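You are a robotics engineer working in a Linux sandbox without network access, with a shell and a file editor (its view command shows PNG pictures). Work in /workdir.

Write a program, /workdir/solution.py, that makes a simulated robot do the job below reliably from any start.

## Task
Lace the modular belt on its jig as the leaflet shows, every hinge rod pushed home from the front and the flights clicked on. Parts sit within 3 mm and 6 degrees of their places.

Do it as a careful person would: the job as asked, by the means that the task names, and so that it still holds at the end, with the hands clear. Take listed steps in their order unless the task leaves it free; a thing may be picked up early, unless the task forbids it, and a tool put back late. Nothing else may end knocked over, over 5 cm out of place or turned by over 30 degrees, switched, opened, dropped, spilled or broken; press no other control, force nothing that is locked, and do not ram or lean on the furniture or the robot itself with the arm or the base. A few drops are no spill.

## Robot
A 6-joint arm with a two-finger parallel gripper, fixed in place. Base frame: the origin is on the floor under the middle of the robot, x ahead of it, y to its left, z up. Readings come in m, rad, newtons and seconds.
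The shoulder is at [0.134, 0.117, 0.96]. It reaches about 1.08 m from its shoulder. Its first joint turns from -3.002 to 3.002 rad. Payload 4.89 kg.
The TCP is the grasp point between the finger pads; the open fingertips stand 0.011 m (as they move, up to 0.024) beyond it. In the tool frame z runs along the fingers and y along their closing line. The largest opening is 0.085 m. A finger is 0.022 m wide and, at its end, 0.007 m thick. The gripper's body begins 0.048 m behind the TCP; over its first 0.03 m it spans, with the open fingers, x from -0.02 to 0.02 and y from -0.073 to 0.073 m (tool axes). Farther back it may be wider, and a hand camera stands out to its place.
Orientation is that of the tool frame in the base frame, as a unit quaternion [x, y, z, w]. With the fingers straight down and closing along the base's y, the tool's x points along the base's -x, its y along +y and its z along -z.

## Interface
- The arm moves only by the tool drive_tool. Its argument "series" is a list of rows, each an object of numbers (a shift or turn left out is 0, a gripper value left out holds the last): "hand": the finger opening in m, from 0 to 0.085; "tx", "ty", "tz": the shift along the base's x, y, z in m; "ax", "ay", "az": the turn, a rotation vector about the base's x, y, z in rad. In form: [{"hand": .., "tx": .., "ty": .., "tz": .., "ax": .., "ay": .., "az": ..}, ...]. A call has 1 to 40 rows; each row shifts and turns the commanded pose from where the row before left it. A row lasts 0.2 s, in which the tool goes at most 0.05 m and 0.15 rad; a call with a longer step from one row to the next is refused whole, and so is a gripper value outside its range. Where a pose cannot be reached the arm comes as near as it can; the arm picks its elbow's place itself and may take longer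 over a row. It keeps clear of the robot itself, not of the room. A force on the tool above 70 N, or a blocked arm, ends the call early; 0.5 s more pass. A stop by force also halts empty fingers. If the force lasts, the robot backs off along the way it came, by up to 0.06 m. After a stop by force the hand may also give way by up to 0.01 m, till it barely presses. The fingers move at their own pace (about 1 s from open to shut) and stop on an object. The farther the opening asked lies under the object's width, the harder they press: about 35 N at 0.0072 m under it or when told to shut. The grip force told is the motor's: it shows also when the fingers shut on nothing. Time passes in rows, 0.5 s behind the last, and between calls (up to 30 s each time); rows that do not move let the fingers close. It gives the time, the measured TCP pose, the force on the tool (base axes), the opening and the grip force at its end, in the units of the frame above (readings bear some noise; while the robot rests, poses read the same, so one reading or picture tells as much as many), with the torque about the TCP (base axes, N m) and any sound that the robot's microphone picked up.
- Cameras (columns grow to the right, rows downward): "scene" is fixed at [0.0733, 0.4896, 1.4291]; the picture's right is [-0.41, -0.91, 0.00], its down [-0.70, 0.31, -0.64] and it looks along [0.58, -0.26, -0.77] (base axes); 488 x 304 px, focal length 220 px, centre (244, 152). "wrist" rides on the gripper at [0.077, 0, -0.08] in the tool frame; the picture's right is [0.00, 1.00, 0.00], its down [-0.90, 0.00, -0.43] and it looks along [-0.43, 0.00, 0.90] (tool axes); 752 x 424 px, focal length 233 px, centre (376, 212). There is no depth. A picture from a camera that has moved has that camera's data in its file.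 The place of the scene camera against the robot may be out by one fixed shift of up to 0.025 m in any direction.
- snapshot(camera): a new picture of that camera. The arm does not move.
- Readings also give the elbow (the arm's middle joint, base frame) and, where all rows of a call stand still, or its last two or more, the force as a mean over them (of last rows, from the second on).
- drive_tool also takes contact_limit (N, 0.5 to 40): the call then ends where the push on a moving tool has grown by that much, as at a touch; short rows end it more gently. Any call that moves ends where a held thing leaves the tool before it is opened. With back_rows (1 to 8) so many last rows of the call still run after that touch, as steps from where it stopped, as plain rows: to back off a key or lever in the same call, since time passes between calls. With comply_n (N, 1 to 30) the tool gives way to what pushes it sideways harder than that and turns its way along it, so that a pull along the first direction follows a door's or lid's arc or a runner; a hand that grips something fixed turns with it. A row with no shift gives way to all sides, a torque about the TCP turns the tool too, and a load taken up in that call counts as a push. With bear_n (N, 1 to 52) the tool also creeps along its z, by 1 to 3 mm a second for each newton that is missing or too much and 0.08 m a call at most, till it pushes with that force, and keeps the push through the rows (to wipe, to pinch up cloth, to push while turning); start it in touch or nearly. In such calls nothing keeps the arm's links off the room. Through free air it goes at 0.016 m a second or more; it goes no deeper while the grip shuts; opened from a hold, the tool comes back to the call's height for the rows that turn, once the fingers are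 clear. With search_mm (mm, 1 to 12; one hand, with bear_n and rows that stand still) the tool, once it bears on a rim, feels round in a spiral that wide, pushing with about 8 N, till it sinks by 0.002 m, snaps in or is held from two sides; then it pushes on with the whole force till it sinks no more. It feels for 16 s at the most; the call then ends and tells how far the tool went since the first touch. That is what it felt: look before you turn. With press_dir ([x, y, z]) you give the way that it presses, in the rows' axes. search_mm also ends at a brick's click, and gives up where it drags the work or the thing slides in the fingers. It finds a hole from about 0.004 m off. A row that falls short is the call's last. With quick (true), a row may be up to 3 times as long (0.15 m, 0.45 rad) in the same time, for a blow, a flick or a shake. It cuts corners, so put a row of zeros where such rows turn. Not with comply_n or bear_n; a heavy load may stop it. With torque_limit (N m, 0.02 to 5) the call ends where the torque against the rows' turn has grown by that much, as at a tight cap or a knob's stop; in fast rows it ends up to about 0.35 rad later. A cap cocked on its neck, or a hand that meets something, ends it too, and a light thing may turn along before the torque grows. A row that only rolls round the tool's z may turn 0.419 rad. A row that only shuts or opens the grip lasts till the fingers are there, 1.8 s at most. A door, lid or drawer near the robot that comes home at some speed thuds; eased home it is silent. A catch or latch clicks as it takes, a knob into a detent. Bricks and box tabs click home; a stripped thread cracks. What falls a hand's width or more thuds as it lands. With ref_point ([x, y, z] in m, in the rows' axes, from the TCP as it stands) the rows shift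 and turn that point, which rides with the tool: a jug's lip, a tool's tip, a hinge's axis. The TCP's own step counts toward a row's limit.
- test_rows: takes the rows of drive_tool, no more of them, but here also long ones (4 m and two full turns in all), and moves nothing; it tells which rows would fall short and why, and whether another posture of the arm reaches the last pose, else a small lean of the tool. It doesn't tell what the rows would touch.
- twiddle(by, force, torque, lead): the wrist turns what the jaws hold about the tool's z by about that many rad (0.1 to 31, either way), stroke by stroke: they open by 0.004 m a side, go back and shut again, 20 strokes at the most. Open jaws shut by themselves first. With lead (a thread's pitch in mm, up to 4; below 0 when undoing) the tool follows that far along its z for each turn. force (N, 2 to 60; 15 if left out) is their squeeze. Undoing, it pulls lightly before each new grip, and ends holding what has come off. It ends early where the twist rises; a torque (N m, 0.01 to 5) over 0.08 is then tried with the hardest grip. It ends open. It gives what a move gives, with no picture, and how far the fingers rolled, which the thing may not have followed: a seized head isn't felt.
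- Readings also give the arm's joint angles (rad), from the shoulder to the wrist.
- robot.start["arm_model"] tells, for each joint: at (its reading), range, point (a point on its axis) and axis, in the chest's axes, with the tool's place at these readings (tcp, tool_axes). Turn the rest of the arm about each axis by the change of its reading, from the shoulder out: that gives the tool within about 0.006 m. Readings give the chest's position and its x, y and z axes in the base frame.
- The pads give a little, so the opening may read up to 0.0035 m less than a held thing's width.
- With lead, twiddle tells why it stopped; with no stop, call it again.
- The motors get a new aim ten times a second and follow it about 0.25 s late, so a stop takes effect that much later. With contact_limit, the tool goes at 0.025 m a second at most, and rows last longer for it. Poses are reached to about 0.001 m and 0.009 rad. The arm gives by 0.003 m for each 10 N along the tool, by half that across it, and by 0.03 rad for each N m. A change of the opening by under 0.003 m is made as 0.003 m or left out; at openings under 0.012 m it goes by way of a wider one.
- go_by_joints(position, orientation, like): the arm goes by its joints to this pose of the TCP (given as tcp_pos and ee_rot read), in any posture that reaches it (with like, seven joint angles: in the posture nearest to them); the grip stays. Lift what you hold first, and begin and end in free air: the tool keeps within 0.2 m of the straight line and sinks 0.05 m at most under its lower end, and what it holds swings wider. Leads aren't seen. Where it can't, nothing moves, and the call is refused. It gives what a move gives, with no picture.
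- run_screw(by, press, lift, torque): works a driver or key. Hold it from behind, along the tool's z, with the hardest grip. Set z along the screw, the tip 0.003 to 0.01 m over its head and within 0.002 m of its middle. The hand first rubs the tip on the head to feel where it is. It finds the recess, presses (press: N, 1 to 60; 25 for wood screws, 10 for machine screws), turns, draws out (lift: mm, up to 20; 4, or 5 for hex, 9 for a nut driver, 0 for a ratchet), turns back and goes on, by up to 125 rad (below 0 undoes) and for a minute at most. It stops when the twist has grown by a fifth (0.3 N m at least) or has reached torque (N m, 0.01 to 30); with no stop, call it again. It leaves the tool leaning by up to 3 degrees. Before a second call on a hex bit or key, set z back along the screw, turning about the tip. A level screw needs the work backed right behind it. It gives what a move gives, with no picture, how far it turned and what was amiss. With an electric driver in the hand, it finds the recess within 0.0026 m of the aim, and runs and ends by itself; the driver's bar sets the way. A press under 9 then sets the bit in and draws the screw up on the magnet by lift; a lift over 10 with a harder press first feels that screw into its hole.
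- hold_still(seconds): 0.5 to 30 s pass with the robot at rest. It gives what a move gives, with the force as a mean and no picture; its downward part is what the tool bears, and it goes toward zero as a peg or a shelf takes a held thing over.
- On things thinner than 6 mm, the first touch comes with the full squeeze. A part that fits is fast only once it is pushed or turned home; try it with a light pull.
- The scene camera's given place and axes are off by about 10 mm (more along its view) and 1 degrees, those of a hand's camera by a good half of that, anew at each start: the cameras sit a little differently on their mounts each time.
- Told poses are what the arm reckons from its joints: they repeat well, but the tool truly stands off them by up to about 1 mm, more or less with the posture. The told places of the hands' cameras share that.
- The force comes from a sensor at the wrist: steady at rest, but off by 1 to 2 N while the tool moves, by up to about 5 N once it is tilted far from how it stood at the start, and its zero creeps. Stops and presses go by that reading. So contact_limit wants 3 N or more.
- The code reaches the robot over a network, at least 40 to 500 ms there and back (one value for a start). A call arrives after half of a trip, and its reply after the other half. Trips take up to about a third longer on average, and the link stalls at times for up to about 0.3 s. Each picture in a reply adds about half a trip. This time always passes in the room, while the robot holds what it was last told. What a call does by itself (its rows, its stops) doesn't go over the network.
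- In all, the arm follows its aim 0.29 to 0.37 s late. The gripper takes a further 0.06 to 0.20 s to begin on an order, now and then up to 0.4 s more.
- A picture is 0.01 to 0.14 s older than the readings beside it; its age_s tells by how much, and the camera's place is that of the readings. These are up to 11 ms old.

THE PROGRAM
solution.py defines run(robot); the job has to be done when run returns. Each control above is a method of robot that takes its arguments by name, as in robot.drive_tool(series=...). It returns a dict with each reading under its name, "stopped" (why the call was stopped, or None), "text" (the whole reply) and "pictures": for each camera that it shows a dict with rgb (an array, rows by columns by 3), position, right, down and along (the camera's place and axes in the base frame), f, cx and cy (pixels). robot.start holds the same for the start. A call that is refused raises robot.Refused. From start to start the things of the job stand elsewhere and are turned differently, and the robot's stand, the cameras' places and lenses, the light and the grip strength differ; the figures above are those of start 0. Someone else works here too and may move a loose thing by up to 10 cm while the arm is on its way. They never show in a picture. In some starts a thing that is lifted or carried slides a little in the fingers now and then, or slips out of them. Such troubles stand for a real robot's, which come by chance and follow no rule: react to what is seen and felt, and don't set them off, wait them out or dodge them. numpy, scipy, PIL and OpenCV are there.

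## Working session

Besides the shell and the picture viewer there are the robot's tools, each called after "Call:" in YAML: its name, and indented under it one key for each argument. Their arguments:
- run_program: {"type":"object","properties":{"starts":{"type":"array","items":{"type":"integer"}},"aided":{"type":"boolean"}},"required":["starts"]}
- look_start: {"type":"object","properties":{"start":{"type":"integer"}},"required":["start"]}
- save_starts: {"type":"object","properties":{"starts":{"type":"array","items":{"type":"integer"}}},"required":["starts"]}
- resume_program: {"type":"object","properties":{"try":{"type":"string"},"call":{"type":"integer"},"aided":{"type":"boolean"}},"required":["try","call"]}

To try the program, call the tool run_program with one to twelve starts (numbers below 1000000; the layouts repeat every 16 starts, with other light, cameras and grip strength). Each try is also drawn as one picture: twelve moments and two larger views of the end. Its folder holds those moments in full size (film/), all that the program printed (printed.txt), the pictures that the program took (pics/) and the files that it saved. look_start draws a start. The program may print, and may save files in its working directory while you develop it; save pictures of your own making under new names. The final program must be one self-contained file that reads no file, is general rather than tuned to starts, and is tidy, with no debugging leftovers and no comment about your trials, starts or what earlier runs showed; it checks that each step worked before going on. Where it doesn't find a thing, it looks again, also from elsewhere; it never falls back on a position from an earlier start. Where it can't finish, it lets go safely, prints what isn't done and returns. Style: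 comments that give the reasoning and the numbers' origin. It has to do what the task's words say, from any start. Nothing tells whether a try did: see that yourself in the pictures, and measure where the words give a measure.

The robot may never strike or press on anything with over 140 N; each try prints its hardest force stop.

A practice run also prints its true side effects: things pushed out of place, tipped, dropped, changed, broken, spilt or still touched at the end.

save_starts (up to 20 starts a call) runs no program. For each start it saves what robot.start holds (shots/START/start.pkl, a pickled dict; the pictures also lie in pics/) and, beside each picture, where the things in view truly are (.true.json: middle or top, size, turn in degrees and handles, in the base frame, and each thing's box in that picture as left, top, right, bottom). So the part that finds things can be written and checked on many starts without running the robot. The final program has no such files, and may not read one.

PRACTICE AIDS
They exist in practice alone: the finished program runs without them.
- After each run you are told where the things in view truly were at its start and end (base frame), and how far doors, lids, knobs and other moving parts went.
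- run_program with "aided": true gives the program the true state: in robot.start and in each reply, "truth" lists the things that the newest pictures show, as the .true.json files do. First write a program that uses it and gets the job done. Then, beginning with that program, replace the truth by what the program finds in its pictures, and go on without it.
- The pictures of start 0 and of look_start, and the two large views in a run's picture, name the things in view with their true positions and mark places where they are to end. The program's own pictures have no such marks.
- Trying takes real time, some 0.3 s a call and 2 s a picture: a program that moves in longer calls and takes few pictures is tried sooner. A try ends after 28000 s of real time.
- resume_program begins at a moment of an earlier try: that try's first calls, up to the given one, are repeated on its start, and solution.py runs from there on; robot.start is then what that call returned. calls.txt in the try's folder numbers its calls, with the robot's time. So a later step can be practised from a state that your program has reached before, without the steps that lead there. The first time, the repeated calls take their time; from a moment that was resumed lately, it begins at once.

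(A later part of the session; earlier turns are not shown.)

Call:
look_start:
  start: 12

```text
t: 0.0
tcp_pos: [0.3633, 0.3921, 1.0242]
ee_rot: [-0.002, 1.0, 0.0, 0.0]
force: [0.0, 0.0, 0.0]
ft_torque: [0.0, 0.0, 0.0]
grip_width: 0.0853
grasp_force: 0.1
joint angles: [0.639, 0.009, 0.0, 1.869, 1.878, 1.571, 0.635]
elbow: [0.0589, 0.0079, 1.3851]
chest position: [0.0, -0.0002, 0.96]
chest axes: [[1.0, 0.0, 0.0], [0.0, 1.0, 0.0], [0.0, 0.0, 1.0]]
pictures: runs/002_start12/pics/000_scene.png, runs/002_start12/pics/000_wrist.png
```

View /workdir/runs/002_start12/pics/000_wrist.png

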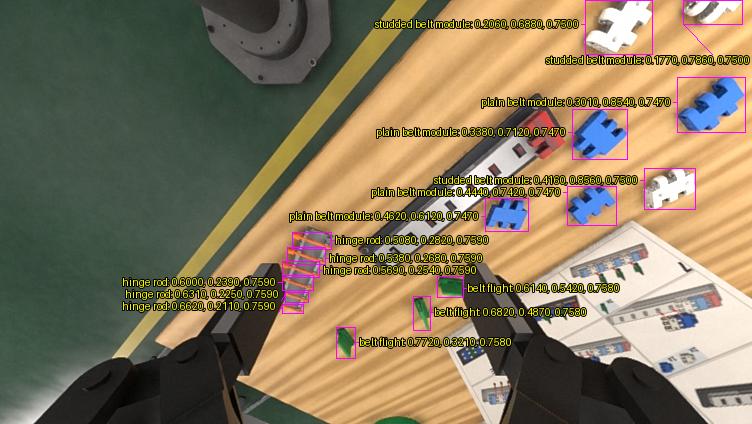

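```bash
cd /workdir; python3 -c "
from PIL import Image
W,H=752,424
for k in range(2):
    im=Image.new('RGB',(W*2,H*4))
    for i in range(8):
        im.paste(Image.open(f'shots/{k*8+i}/pics/000_wrist.png'),((i%2)*W,(i//2)*H))
    im.save(f'/tmp/wr{k}.png')
"
```

```text
(no output)
```

View /tmp/wr0.png

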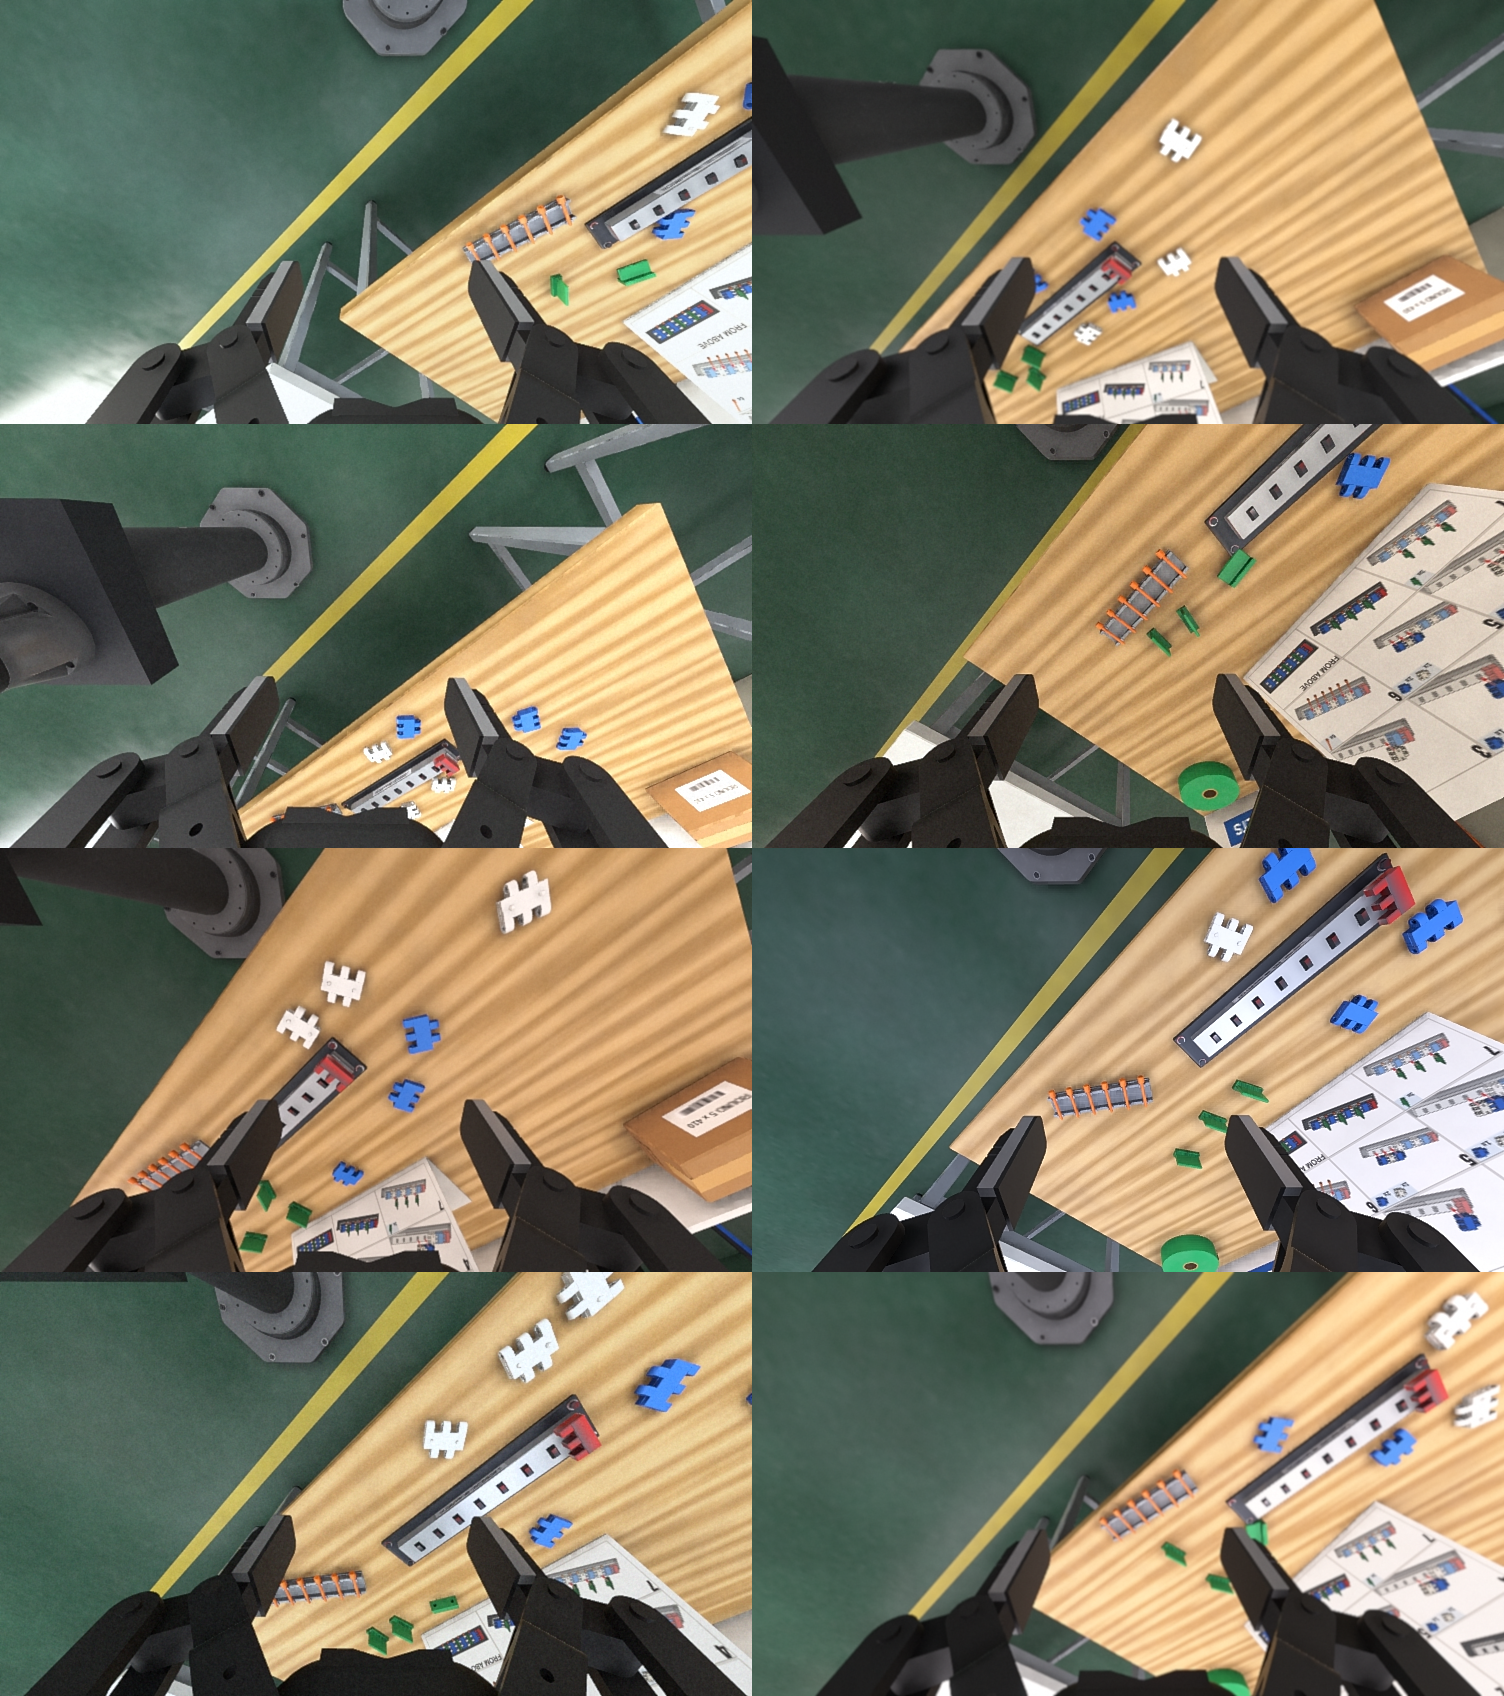

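```bash
mkdir -p /workdir/dev; cd /workdir; cat > dev/util.py <<'EOF'
import json, pickle, numpy as np, cv2
from PIL import Image
def cam(path):
    c=json.load(open(path.replace('.png','.json')))
    c={k:(np.array(v) if isinstance(v,list) else v) for k,v in c.items()}
    c['rgb']=np.array(Image.open(path).convert('RGB'))
    return c
def ray(c,u,v):
    d=c['along']+c['right']*(u-c['cx'])/c['f']+c['down']*(v-c['cy'])/c['f']
    return d/np.linalg.norm(d)
def onplane(c,u,v,z):
    d=ray(c,u,v); return c['position']+d*(z-c['position'][2])/d[2]
def proj(c,P):
    P=np.asarray(P)-c['position']; z=P@c['along']
    return np.stack([c['cx']+c['f']*(P@c['right'])/z, c['cy']+c['f']*(P@c['down'])/z],-1)
def tri(obs):
    A=np.zeros((3,3));b=np.zeros(3)
    for c,u,v in obs:
        d=ray(c,u,v);M=np.eye(3)-np.outer(d,d);A+=M;b+=M@c['position']
    return np.linalg.solve(A,b)
def zoom(path,box,k,out,grid=0):
    im=Image.open(path).convert('RGB').crop(box)
    im=im.resize((im.width*k,im.height*k),Image.LANCZOS)
    if grid:
        from PIL import ImageDraw
        d=ImageDraw.Draw(im)
        for x in range((box[0]//grid+1)*grid,box[2],grid):
            d.line([((x-box[0])*k,0),((x-box[0])*k,8)],fill=(255,0,0)); d.text(((x-box[0])*k+2,8),str(x),fill=(255,0,0))
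        for y in range((box[1]//grid+1)*grid,box[3],grid):
            d.line([(0,(y-box[1])*k),(8,(y-box[1])*k)],fill=(255,0,0)); d.text((10,(y-box[1])*k-4),str(y),fill=(255,0,0))
    im.save(out)
EOF
cd dev; python3 -c "
from util import *
zoom('../shots/13/pics/000_scene.png',(60,20,440,280),4,'/tmp/z.png',20)
zoom('../shots/0/pics/000_scene.png',(0,40,300,300),4,'/tmp/z2.png',20)
"
```

```text
(no output)
```

View /tmp/z2.png

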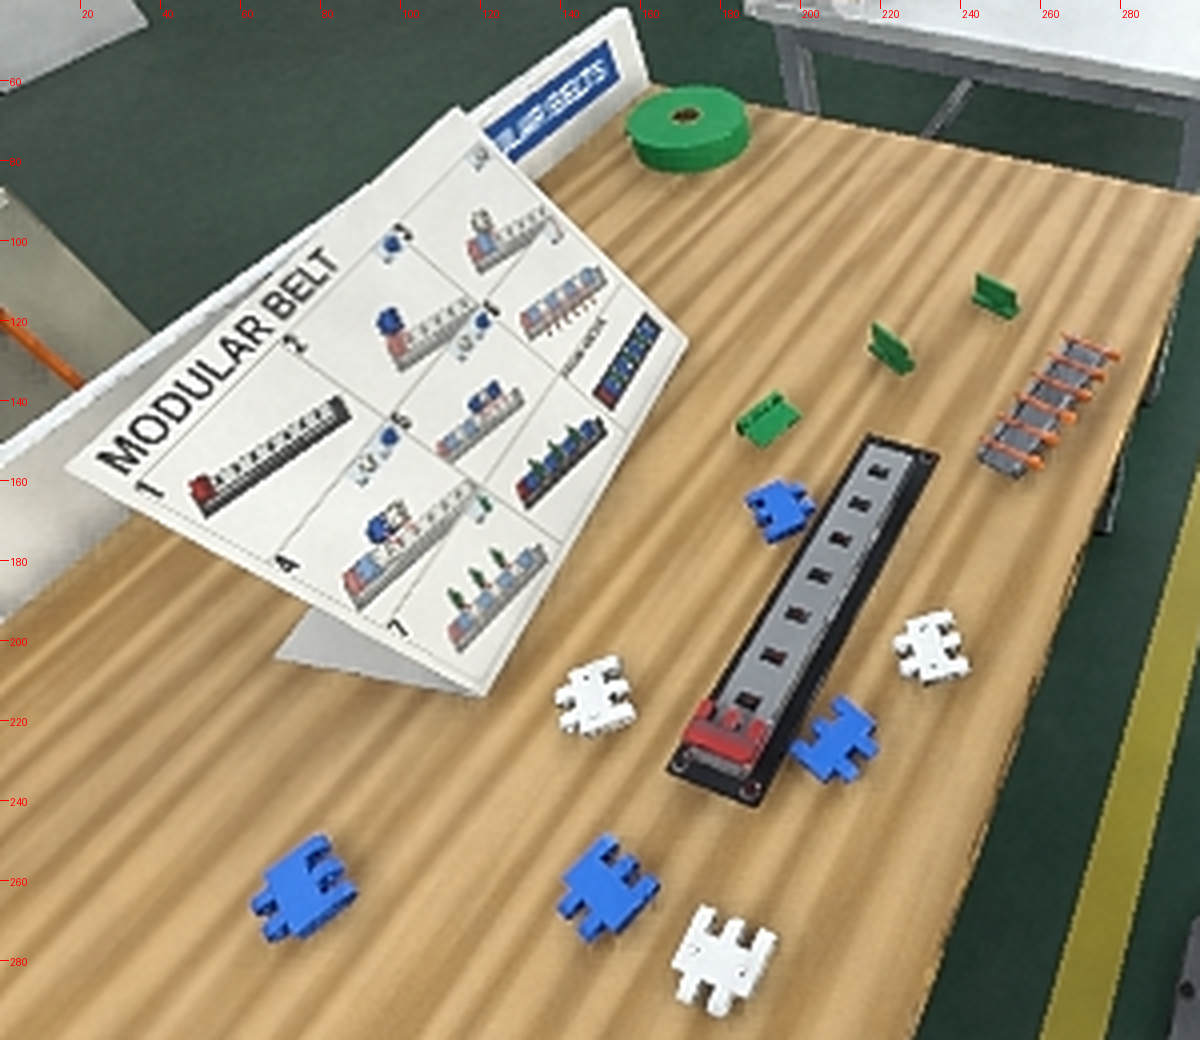

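```bash
cd /workdir/dev; python3 -c "
from util import *
c=cam('../shots/0/pics/000_scene.png')
bl=onplane(c,485/4,40+695/4,0.74); br=onplane(c,688/4,40+342/4,0.74)
print(bl,br,np.linalg.norm(bl-br),np.degrees(np.arctan2(*(br-bl)[1::-1])))
e=(br-bl)/np.linalg.norm(br-bl)
for (u,v),b in (((65/4,40+467/4),bl),((457/4,40+107/4),br)):
    d=ray(c,u,v); t=((b-c['position'])@e)/(d@e); P=c['position']+t*d; print(P,P-b,np.linalg.norm(P-b))
for u,v in ((668,768),(757,805),(870,437),(938,455)):
    print(onplane(c,u/4,40+v/4,0.746))
for u,v in ((748,700),(775,656),(797,613),(819,575),(840,538),(860,503),(878,470)):
    print(onplane(c,u/4,40+v/4,0.76))
"
```

```text
[0.51662502 0.73408351 0.74      ] [0.86564374 0.49045101 0.74      ] 0.42564170803731294 -34.91696573672117
[0.60606626 0.86221365 1.00542237] [0.08944124 0.12813014 0.26542237] 0.3080034095273985
[0.95275806 0.61524769 1.00663671] [0.08711432 0.12479669 0.26663671] 0.30701506623079755
[0.39226458 0.60783007 0.746     ]
[0.33705315 0.55235098 0.746     ]
[0.64501886 0.3520741  0.746     ]
[0.59514205 0.29808069 0.746     ]
[0.41396465 0.53620928 0.76      ]
[0.44215333 0.50612425 0.76      ]
[0.47316795 0.47806227 0.76      ]
[0.5015157  0.44953006 0.76      ]
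[0.53105968 0.4202994  0.76      ]
[0.56074566 0.39076181 0.76      ]
[0.59081704 0.36193018 0.76      ]
```

```bash
cd /workdir; cat > dev/xlib.py <<'EOF'
import numpy as np, pickle, json
from scipy.spatial.transform import Rotation as Rot
CAM_T=np.array([0.077,0,-0.08])
CAM_R=np.array([[0,1,0],[-0.9026,0,-0.4305],[-0.4305,0,0.9026]]).T  # columns right, down, along in tool
def down_R(yaw):
    # fingers down; camera looks toward heading yaw
    return Rot.from_euler('z',yaw).as_matrix()@np.diag([-1.,1,-1])
class Arm:
    def __init__(s,robot):
        s.r=robot; s.last=robot.start; s.n=0
    @property
    def p(s): return np.array(s.last['tcp_pos'])
    @property
    def R(s): return Rot.from_quat(s.last['ee_rot']).as_matrix()
    def rows(s,p,R,step=0.04,astep=0.14,hand=None,p0=None,R0=None):
        p0=s.p if p0 is None else p0; R0=s.R if R0 is None else R0
        d=np.array(p)-p0; w=Rot.from_matrix(R@R0.T).as_rotvec()
        n=int(max(1,np.ceil(np.linalg.norm(d)/step),np.ceil(np.linalg.norm(w)/astep)))
        row=dict(tx=d[0]/n,ty=d[1]/n,tz=d[2]/n,ax=w[0]/n,ay=w[1]/n,az=w[2]/n)
        if hand is not None: row['hand']=hand
        return [{k:float(v) for k,v in row.items()} for _ in range(n)]
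    def drive(s,rows,**kw):
        for i in range(0,len(rows),40):
            s.last=s.r.drive_tool(series=rows[i:i+40],**kw)
            if s.last['stopped']: print('STOP',s.last['stopped']); break
        return s.last
    def go(s,p,R=None,step=0.04,hand=None,**kw):
        R=s.R if R is None else R
        s.drive(s.rows(p,R,step=step,hand=hand),**kw)
        print('go',np.round(p,4),'err mm',np.round((s.p-p)*1e3,1),'deg',np.round(np.degrees(Rot.from_matrix(s.R@R.T).as_rotvec()),2),'F',s.last['force'],'t',s.last['t'],'pics',list(s.last.get('pictures',{})))
        return s.last
    def snap(s,name=None,camera='wrist'):
        r=s.r.snapshot(camera=camera); p=r['pictures'][camera]
        if name: pickle.dump(dict(pic=p,reply={k:v for k,v in r.items() if k!='pictures'},tcp=s.p,R=s.R),open(name+'.pkl','wb'))
        return p
    def look(s,target,along,dist,heading=None):
        a=np.array(along,float);a/=np.linalg.norm(a)
        h=np.arctan2(a[1],a[0]) if heading is None else heading
        right=np.array([-np.sin(h),np.cos(h),0]); right-=a*(right@a); right/=np.linalg.norm(right)
        C=np.stack([right,np.cross(a,right),a],1); R=Rot.from_matrix(C@CAM_R.T).as_matrix()
        return np.array(target)-a*dist-R@CAM_T,R
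EOF
cat dev/xlib.py > solution.py; cat >> solution.py <<'EOF'
def run(robot):
    A=Arm(robot)
    bl=np.array([0.5166,0.7341,0.74]); br=np.array([0.8656,0.4905,0.74]); up=np.array([0.0883,0.1265,0.266])
    e=br-bl; n=np.cross(up,e); n/=np.linalg.norm(n)
    if n[2]>0: n=-n
    print(n)
    p,R=A.look(bl+e*0.5+up*0.55,n,0.30)
    A.go([0.5,0.3,1.05],down_R(np.radians(55)))
    A.go(p,R); print(A.last['text']); A.snap('leaf_all')
    for j,fy in enumerate((0.80,0.53,0.30)):
        for i,fx in (list(enumerate((0.18,0.5,0.82)))[::(1 if j%2==0 else -1)]):
            p,R=A.look(bl+e*fx+up*fy,n,0.145)
            A.go(p,R); A.snap(f'leaf_{j}{i}')
    print(A.r.snapshot(camera='wrist')['text'])
    A.go(A.p+[-0.05,-0.07,0.08])
    # jig
    j0=np.array([0.414,0.536,0.76]); j6=np.array([0.591,0.362,0.76]); u=(j6-j0)/np.linalg.norm(j6-j0); v=np.array([-u[1],u[0],0]); h=np.arctan2(v[1],v[0])
    k=0
    for f in (0.5,0.0,1.0):
        for el,d in ((90,0.22),(64.5,0.16),(35,0.16)):
            a=v*np.cos(np.radians(el))-np.array([0,0,1])*np.sin(np.radians(el))
            p,R=A.look(j0+(j6-j0)*f,a,d,h); A.go(p,R); A.snap(f'jig_{k}'); k+=1
    A.go(A.p+[0,0,0.1])
EOF
```

```text
(no output)
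```

Call:
run_program:
  starts: [0]
  aided: true

```text
start 0: the program ran to its end; ended at 51 s after 42 calls; force stops 0; side effects: none; picture: runs/003_start0/film.png
truly, at the start (base frame, m): plain belt module middle [0.371, 0.47, 0.747], turned 27.0 degrees; studded belt module middle [0.486, 0.637, 0.75], turned -89.0 degrees; plain belt module middle [0.339, 0.652, 0.747], turned -61.0 degrees; studded belt module middle [0.263, 0.589, 0.75], turned -43.0 degrees; plain belt module middle [0.425, 0.845, 0.747], turned -68.0 degrees; studded belt module middle [0.415, 0.377, 0.75], turned -97.0 degrees; plain belt module middle [0.604, 0.446, 0.747], turned 97.0 degrees; hinge rod middle [0.571, 0.229, 0.759], turned -56.0 degrees; hinge rod middle [0.59, 0.2, 0.759], turned -56.0 degrees; hinge rod middle [0.609, 0.172, 0.759], turned -56.0 degrees; hinge rod middle [0.628, 0.144, 0.759], turned -56.0 degrees; hinge rod middle [0.647, 0.116, 0.759], turned -56.0 degrees; hinge rod middle [0.666, 0.088, 0.759], turned -56.0 degrees; belt flight middle [0.715, 0.428, 0.747], turned -152.0 degrees; belt flight middle [0.754, 0.282, 0.758], turned -70.0 degrees; belt flight middle [0.784, 0.144, 0.758], turned -61.0 degrees
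truly, at the end (base frame, m): plain belt module middle [0.371, 0.47, 0.747], turned 27.0 degrees; studded belt module middle [0.486, 0.637, 0.75], turned -89.0 degrees; plain belt module middle [0.339, 0.652, 0.747], turned -61.0 degrees; studded belt module middle [0.263, 0.589, 0.75], turned -43.0 degrees; plain belt module middle [0.425, 0.845, 0.747], turned -68.0 degrees; studded belt module middle [0.415, 0.377, 0.75], turned -97.0 degrees; plain belt module middle [0.604, 0.446, 0.747], turned 97.0 degrees; hinge rod middle [0.571, 0.229, 0.759], turned -56.0 degrees; hinge rod middle [0.59, 0.2, 0.759], turned -56.0 degrees; hinge rod middle [0.609, 0.172, 0.759], turned -56.0 degrees; belt flight middle [0.715, 0.428, 0.747], turned -152.0 degrees; belt flight middle [0.754, 0.282, 0.758], turned -70.0 degrees; belt flight middle [0.784, 0.144, 0.758], turned -61.0 degrees; rod rest middle [0.623, 0.161, 0.75], turned -56.0 degrees; leaflet middle [0.753, 0.675, 0.873], turned -35.0 degrees
258]
force: [0.7, -0.3, 0.2]
ft_torque: [0.03, 0.09, 0.08]
grip_width: 0.0852
grasp_force: 0.0
joint angles: [0.515, 0.559, 0.0, 1.424, 2.527, 1.325, -0.375]
elbow: [0.253, 0.117, 1.32]
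joints allow a turn about the tool's z of: [3.316, -2.618]
chest position: [-0.0, -0.0001, 0.9599]
chest axes: [[1.0, 0.0, -0.0001], [0.0, 1.0, 0.0], [0.0001, 0.0, 1.0]]
go [0.6405 0.7778 1.003 ] err mm [-1.2 -0.8  0.1] deg [ 0.   -0.11 -0.1 ] F [0.8, -0.4, 0.1] t 8.2 pics []
go [0.7522 0.6998 1.003 ] err mm [0.5 0.4 0.1] deg [ 0.12 -0.17  0.01] F [0.6, 0.0, 0.2] t 11.1 pics []
go [0.8639 0.6218 1.003 ] err mm [-0.4  0.5  0.7] deg [ 0.07 -0.08  0.02] F [0.7, -0.3, -0.1] t 13.1 pics []
go [0.84   0.5877 0.9312] err mm [ 0.2 -0.4 -0.5] deg [ 0.21 -0.12  0.04] F [0.7, 0.6, -0.1] t 15.9 pics []
go [0.7283 0.6656 0.9312] err mm [-0.   0.3 -0.6] deg [-0.29  0.14 -0.04] F [1.0, -0.3, 0.2] t 17.9 pics []
go [0.6167 0.7436 0.9312] err mm [ 0.9 -0.8  0.5] deg [ 0.29  0.04 -0.01] F [0.6, 0.0, 0.0] t 20.8 pics []
go [0.5963 0.7145 0.87  ] err mm [-0.8  0.5  0.2] deg [-0.2   0.19 -0.01] F [1.2, 0.1, 0.2] t 23.3 pics []
go [0.708  0.6366 0.87  ] err mm [-0.2 -0.1 -0.6] deg [ 0.06 -0.37  0.11] F [0.9, 0.0, -0.1] t 25.3 pics []
go [0.8197 0.5586 0.87  ] err mm [ 0.4 -0.1  0.7] deg [0.01 0.27 0.1 ] F [0.8, 0.1, -0.1] t 27.3 pics []
taken
go [0.7701 0.4885 0.9507] err mm [ 0.1  0.2 -0.3] deg [ 0.13 -0.18 -0.13] F [1.5, -0.4, 0.1] t 29.4 pics []
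go [0.5271 0.474  0.8746] err mm [-0.4  0.7  0.2] deg [-0.14  0.13  0.01] F [0.1, 1.0, -1.1] t 31.9 pics []
go [0.5082 0.4548 0.8244] err mm [-0.1 -0.2  0.1] deg [0.11 0.04 0.05] F [0.2, 0.7, -0.1] t 34.0 pics []
go [0.4852 0.4314 0.8201] err mm [ 0.5 -0.3 -0.1] deg [-0.19  0.02 -0.02] F [0.8, 0.2, 0.4] t 36.0 pics []
go [0.4386 0.561  0.8746] err mm [ 0.   0.5 -0.2] deg [-0.  -0.2 -0. ] F [-0.4, 0.5, -0.7] t 38.6 pics []
go [0.4197 0.5418 0.8244] err mm [0.5 0.6 0.7] deg [-0.09  0.21 -0.1 ] F [0.4, 0.7, -0.1] t 40.6 pics []
go [0.3967 0.5184 0.8201] err mm [-0.6 -0.6 -1.2] deg [-0.06  0.08 -0.1 ] F [0.6, 0.0, 0.1] t 42.6 pics []
go [0.6156 0.387  0.8746] err mm [ 0.3 -0.3  1. ] deg [ 0.27 -0.21  0.07] F [-0.3, 1.0, -0.6] t 45.4 pics []
go [0.5967 0.3678 0.8244] err mm [0.6 0.7 0.1] deg [-0.04  0.11  0.05] F [0.3, 0.4, -0.1] t 47.4 pics []
go [0.5737 0.3444 0.8201] err mm [-0.8 -0.   0.2] deg [-0.11  0.06  0.1 ] F [0.9, 0.5, 0.0] t 49.4 pics []
go [0.5729 0.3444 0.9203] err mm [ 0.3 -0.3 -0.8] deg [ 0.09  0.16 -0.06] F [0.5, 0.3, -0.7] t 51.2 pics []
```

```bash
cd /workdir; ls runs/003_start0 runs/003_start0/pics runs/003_start0/film; cat runs/003_start0/calls.txt | head; cd dev; python3 -c "
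from util import *
import glob
fs=sorted(glob.glob('../runs/003_start0/pics/*wrist.png')); print(fs)
"
```

```text
runs/003_start0:
calls.txt
film
film.png
jig_0.pkl
jig_1.pkl
jig_2.pkl
jig_3.pkl
jig_4.pkl
jig_5.pkl
jig_6.pkl
jig_7.pkl
jig_8.pkl
leaf_00.pkl
leaf_01.pkl
leaf_02.pkl
leaf_10.pkl
leaf_11.pkl
leaf_12.pkl
leaf_20.pkl
leaf_21.pkl
leaf_22.pkl
leaf_all.pkl
pics
printed.txt
solution.py

runs/003_start0/film:
00_0s.png
01_6s.png
02_11s.png
03_11s.png
04_18s.png
05_23s.png
06_29s.png
07_36s.png
08_43s.png
09_43s.png
10_48s.png
11_51s.png

runs/003_start0/pics:
000_scene.json
000_scene.png
000_wrist.json
000_wrist.png
004_wrist.json
004_wrist.png
006_wrist.json
006_wrist.png
009_wrist.json
009_wrist.png
011_wrist.json
011_wrist.png
013_wrist.json
013_wrist.png
016_wrist.json
016_wrist.png
018_wrist.json
018_wrist.png
021_wrist.json
021_wrist.png
023_wrist.json
023_wrist.png
025_wrist.json
025_wrist.png
026_wrist.json
026_wrist.png
030_wrist.json
030_wrist.png
032_wrist.json
032_wrist.png
035_wrist.json
035_wrist.png
037_wrist.json
037_wrist.png
039_wrist.json
039_wrist.png
042_wrist.json
042_wrist.png
044_wrist.json
044_wrist.png
046_wrist.json
046_wrist.png
049_wrist.json
049_wrist.png
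1 3.1 s drive_tool
2 5.6 s drive_tool
3 5.8 s snapshot
4 8.2 s drive_tool
5 8.4 s snapshot
6 11.1 s drive_tool
7 11.3 s snapshot
8 13.1 s drive_tool
9 13.3 s snapshot
10 15.9 s drive_tool
['../runs/003_start0/pics/000_wrist.png', '../runs/003_start0/pics/004_wrist.png', '../runs/003_start0/pics/006_wrist.png', '../runs/003_start0/pics/009_wrist.png', '../runs/003_start0/pics/011_wrist.png', '../runs/003_start0/pics/013_wrist.png', '../runs/003_start0/pics/016_wrist.png', '../runs/003_start0/pics/018_wrist.png', '../runs/003_start0/pics/021_wrist.png', '../runs/003_start0/pics/023_wrist.png', '../runs/003_start0/pics/025_wrist.png', '../runs/003_start0/pics/026_wrist.png', '../runs/003_start0/pics/030_wrist.png', '../runs/003_start0/pics/032_wrist.png', '../runs/003_start0/pics/035_wrist.png', '../runs/003_start0/pics/037_wrist.png', '../runs/003_start0/pics/039_wrist.png', '../runs/003_start0/pics/042_wrist.png', '../runs/003_start0/pics/044_wrist.png', '../runs/003_start0/pics/046_wrist.png', '../runs/003_start0/pics/049_wrist.png']
```

View /workdir/runs/003_start0/film.png

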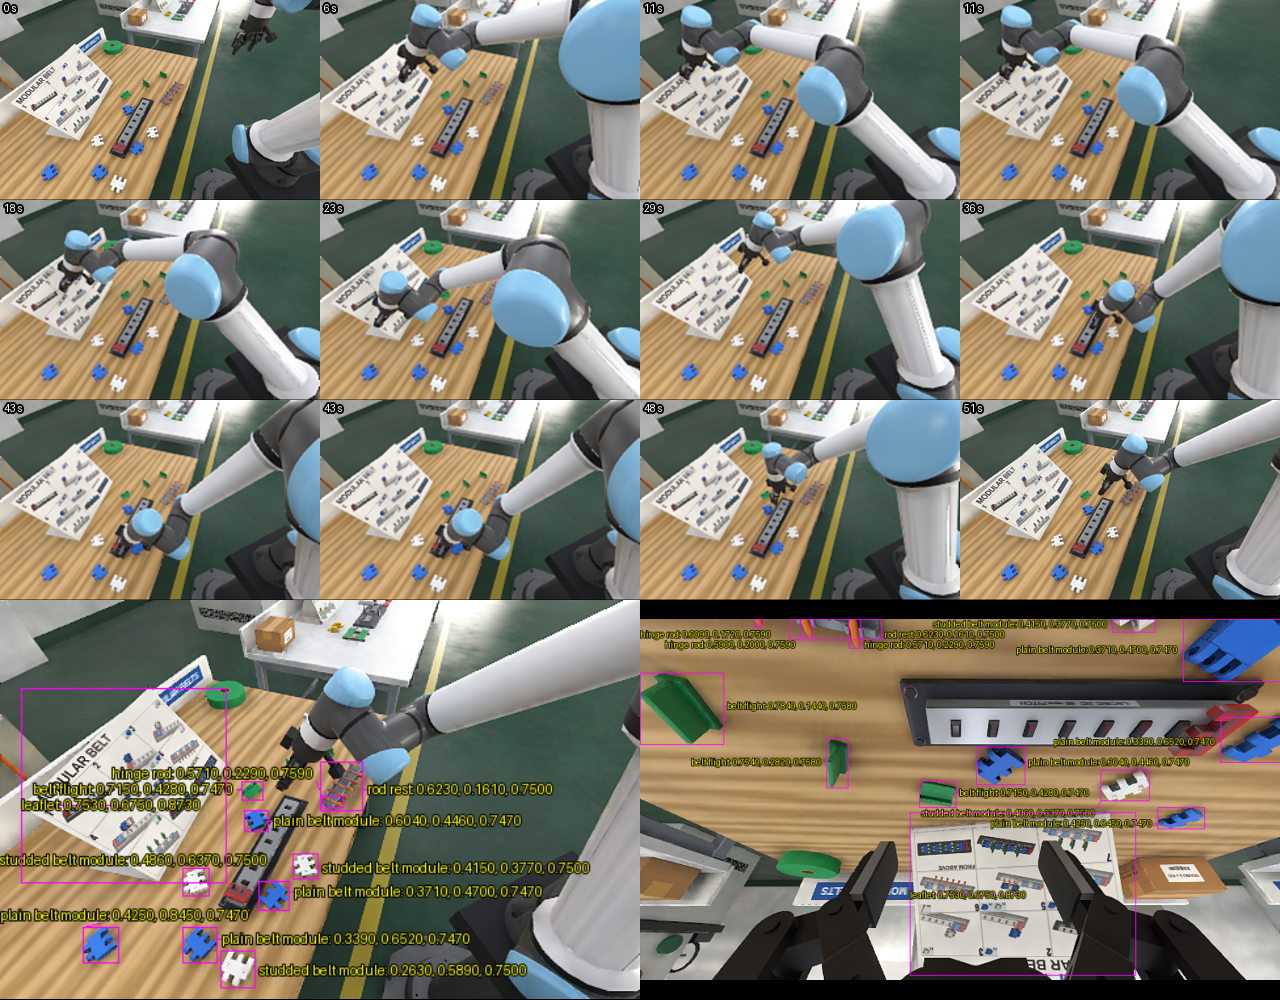

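```bash
cd /workdir/dev; cat >> util.py <<'EOF'
def pk(path):
    return pickle.load(open(path,'rb'))
EOF
python3 -c "
from util import *
d='../runs/003_start0/'
im=Image.fromarray(pk(d+'leaf_all.pkl')['pic']['rgb']).rotate(180); im.resize((1504,848),Image.LANCZOS).save('/tmp/la.png')
for j in range(3):
    out=Image.new('RGB',(1500,1200))
    for i in range(3):
        im=Image.fromarray(pk(d+f'leaf_{j}{i}.pkl')['pic']['rgb']).rotate(180).crop((251,112,501,312)).resize((750,600),Image.LANCZOS)
        out.paste(im,((i%2)*750,(i//2)*600))
    out.save(f'/tmp/l{j}.png')
"
```

```text
(no output)
```

View /tmp/la.png

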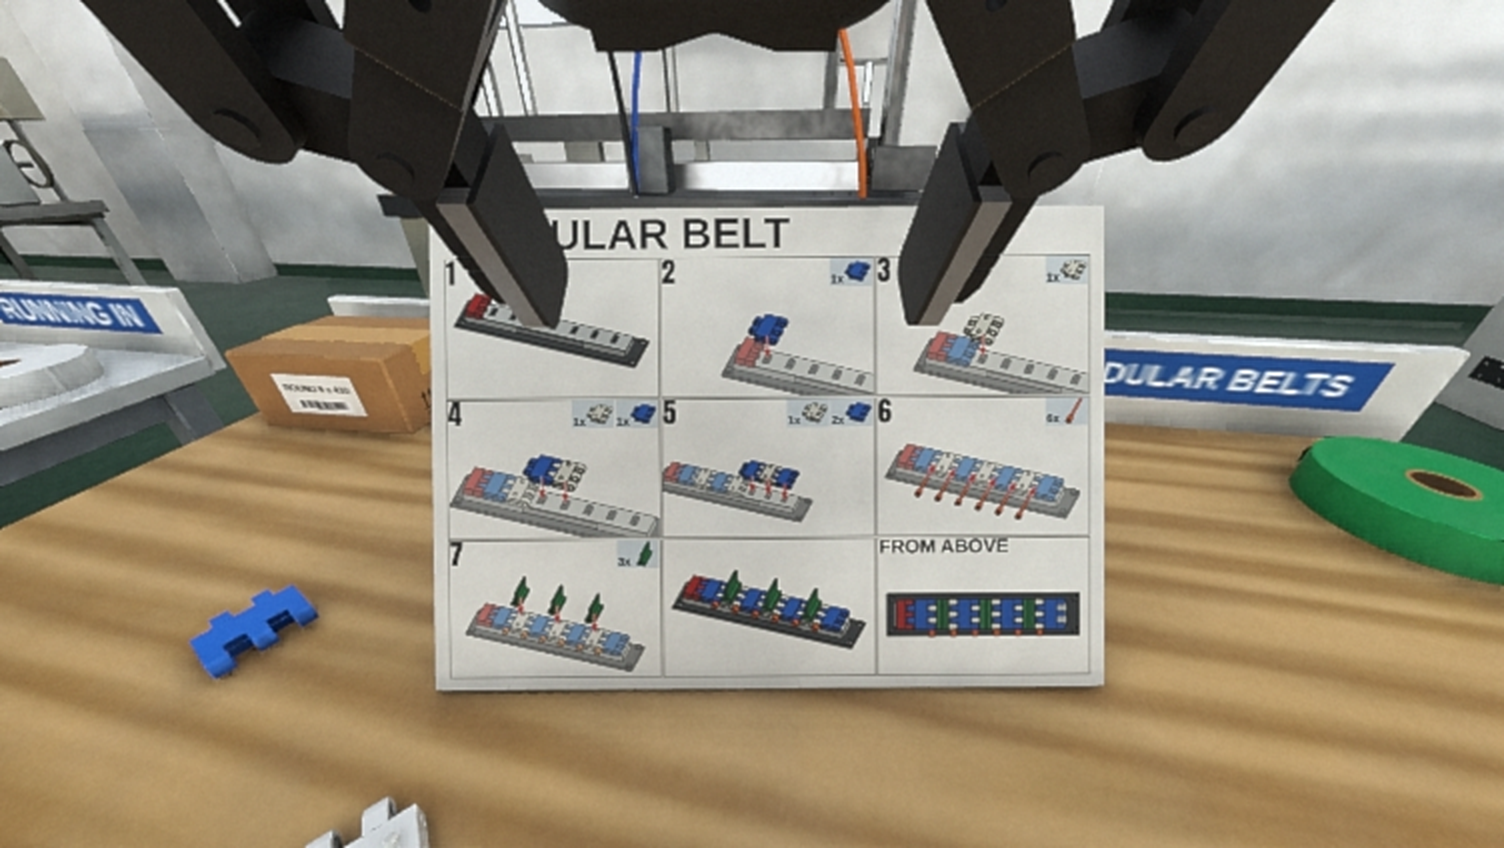

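View /tmp/l0.png

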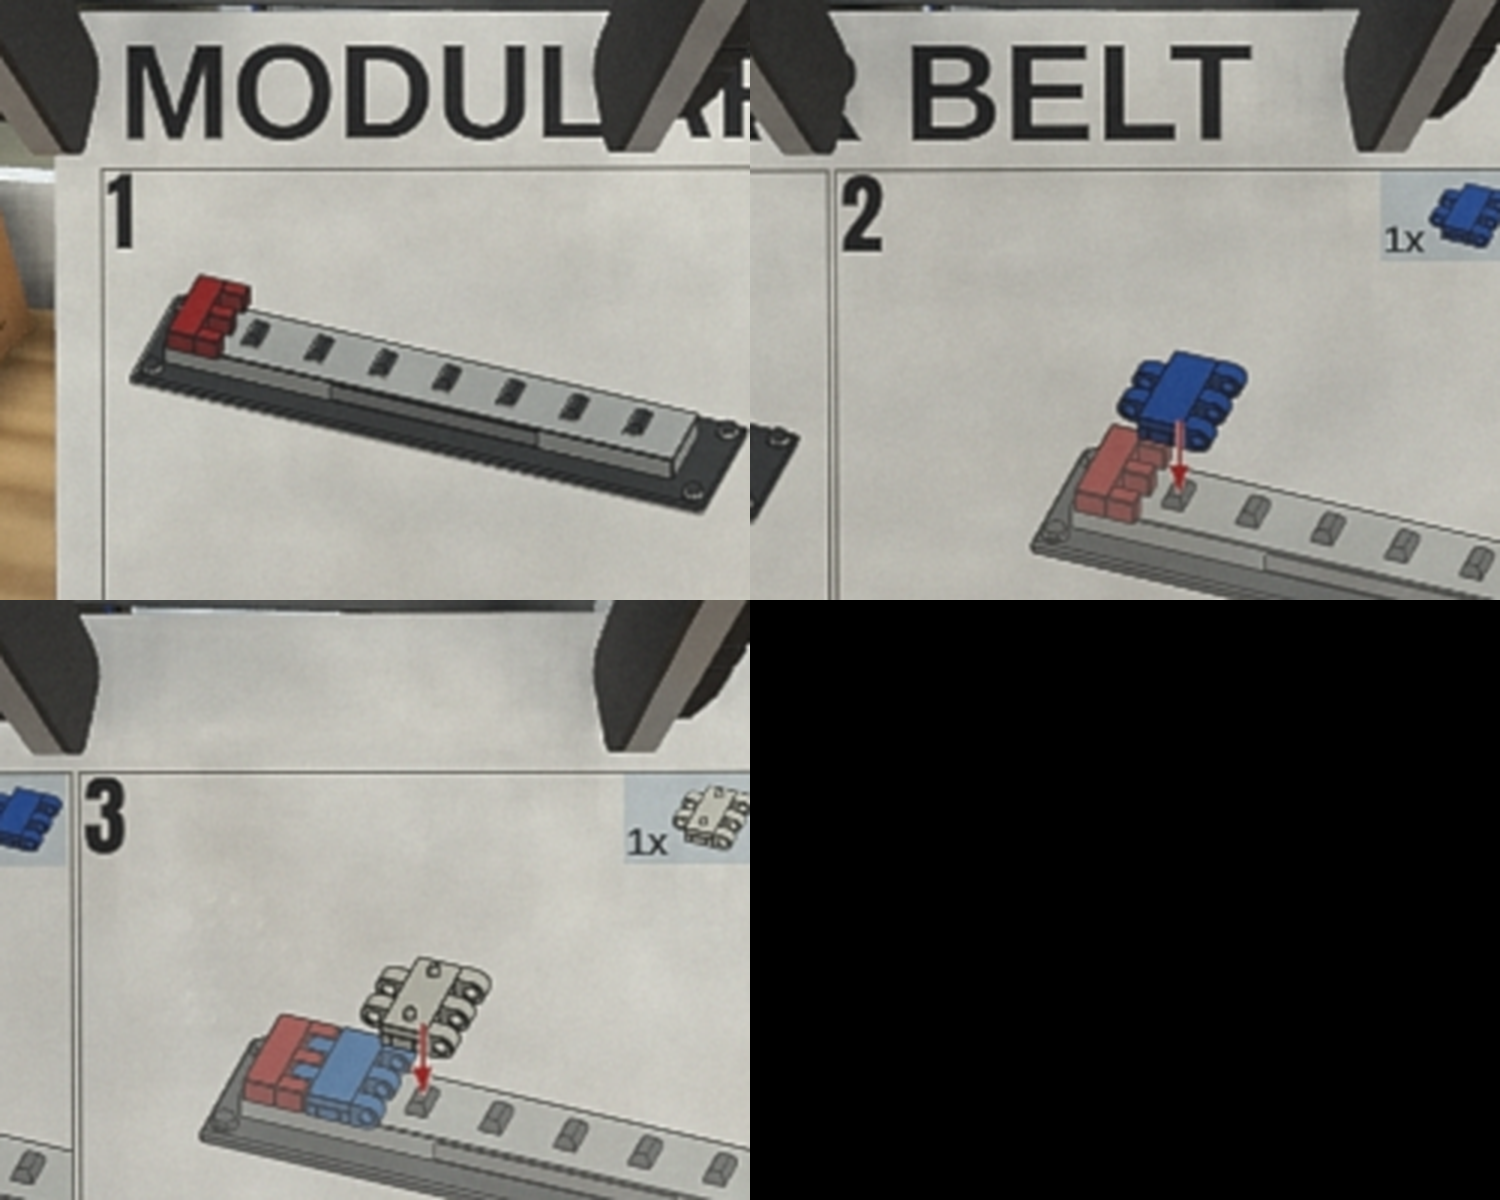

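View /tmp/l1.png

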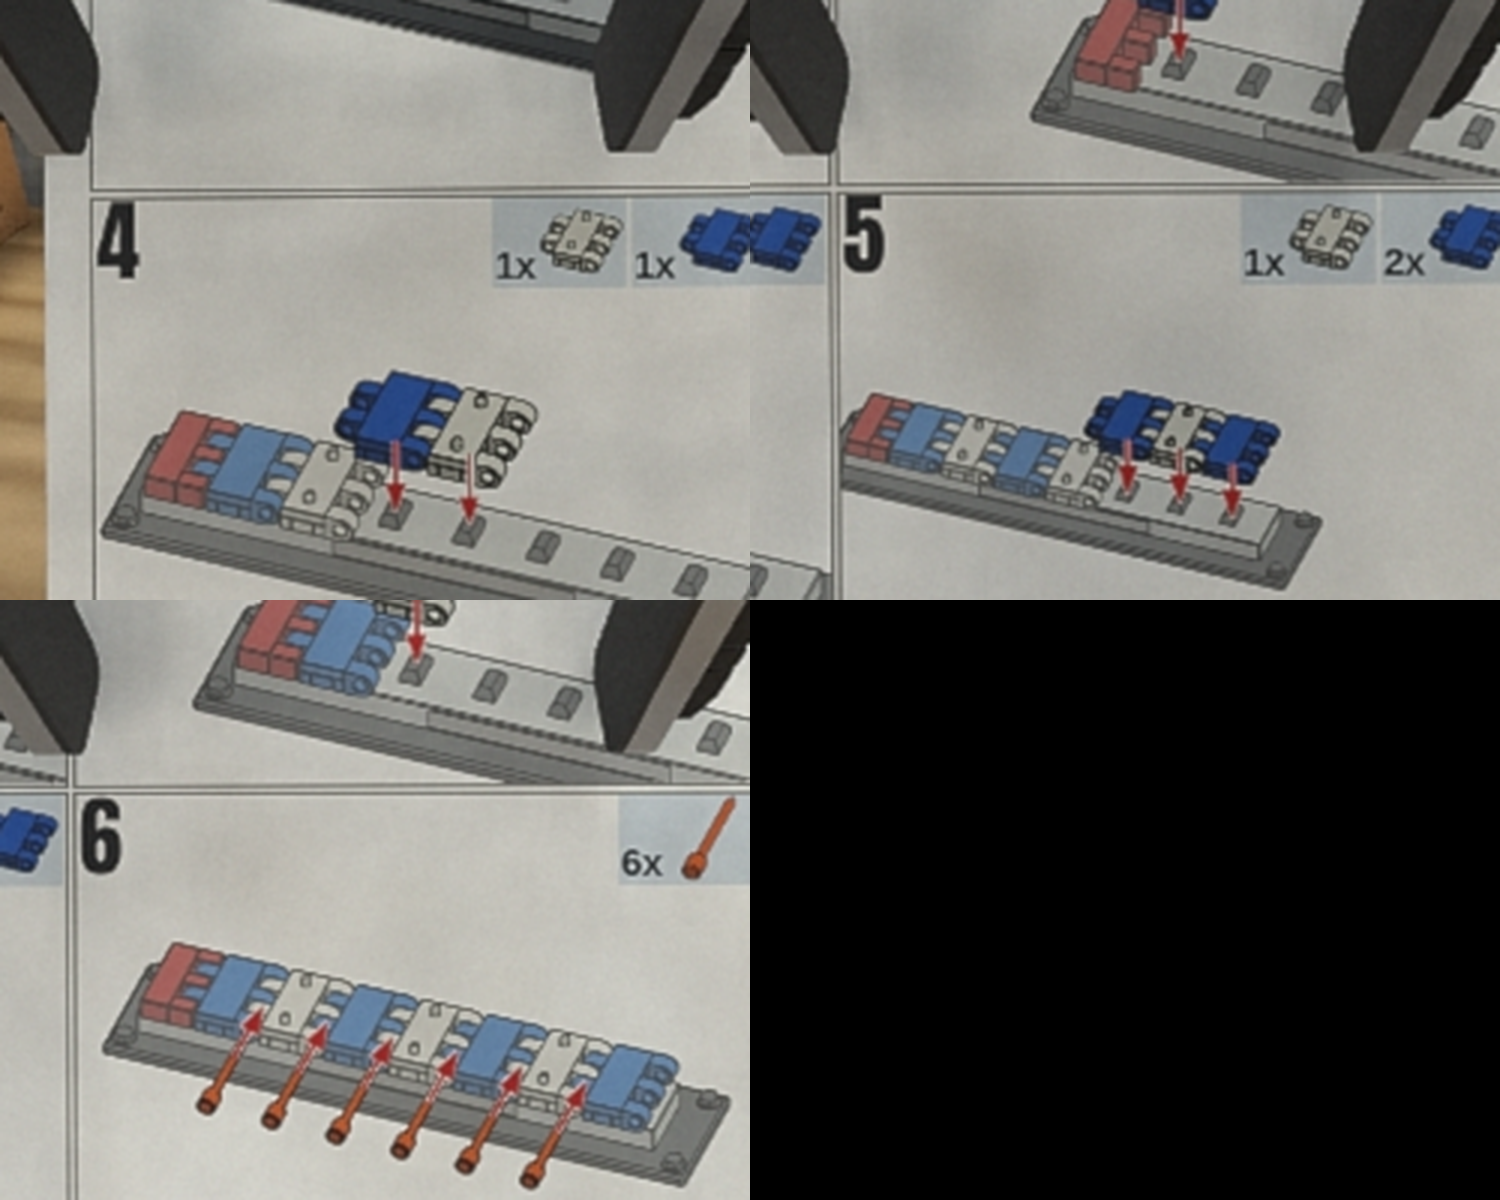

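View /tmp/l2.png

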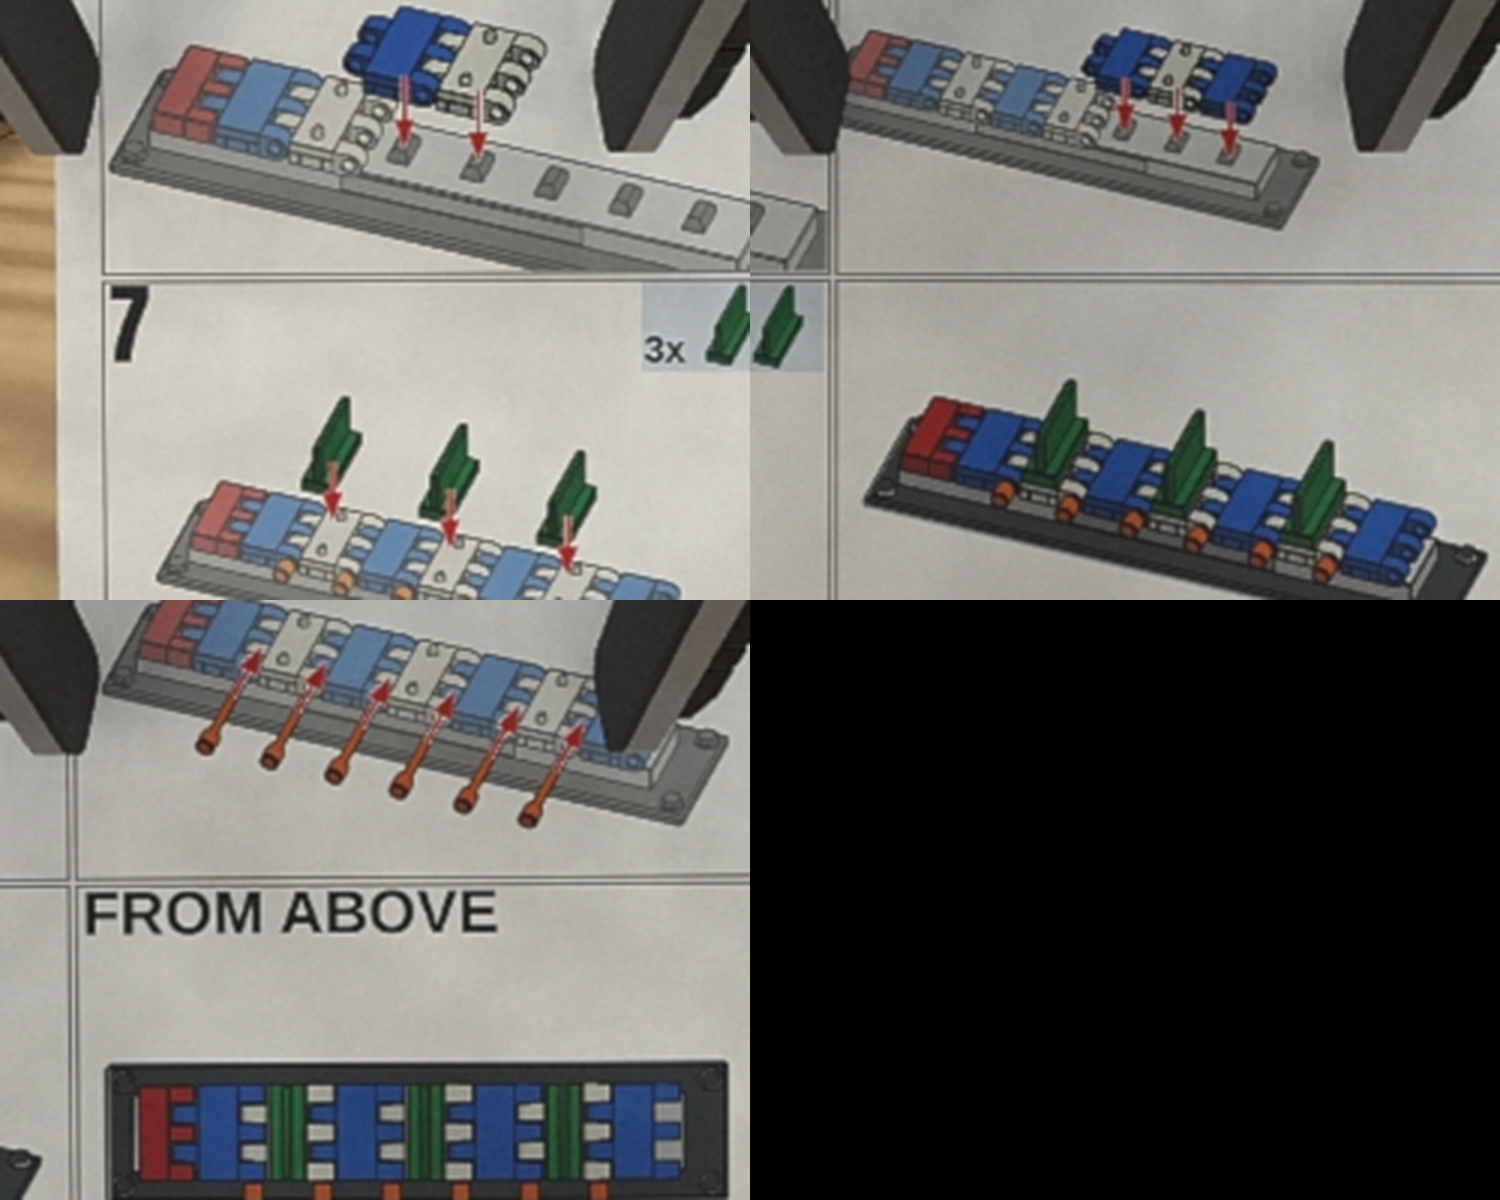

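```bash
cd /workdir/dev; python3 -c "
from util import *
d='../runs/003_start0/'
out=Image.new('RGB',(1504,848*2))
for i,k in enumerate((1,5)):
    im=Image.fromarray(pk(d+f'jig_{k}.pkl')['pic']['rgb']).rotate(180).resize((1504,848),Image.LANCZOS)
    out.paste(im,(0,i*848))
out.save('/tmp/j.png')
"
```

```text
(no output)
```

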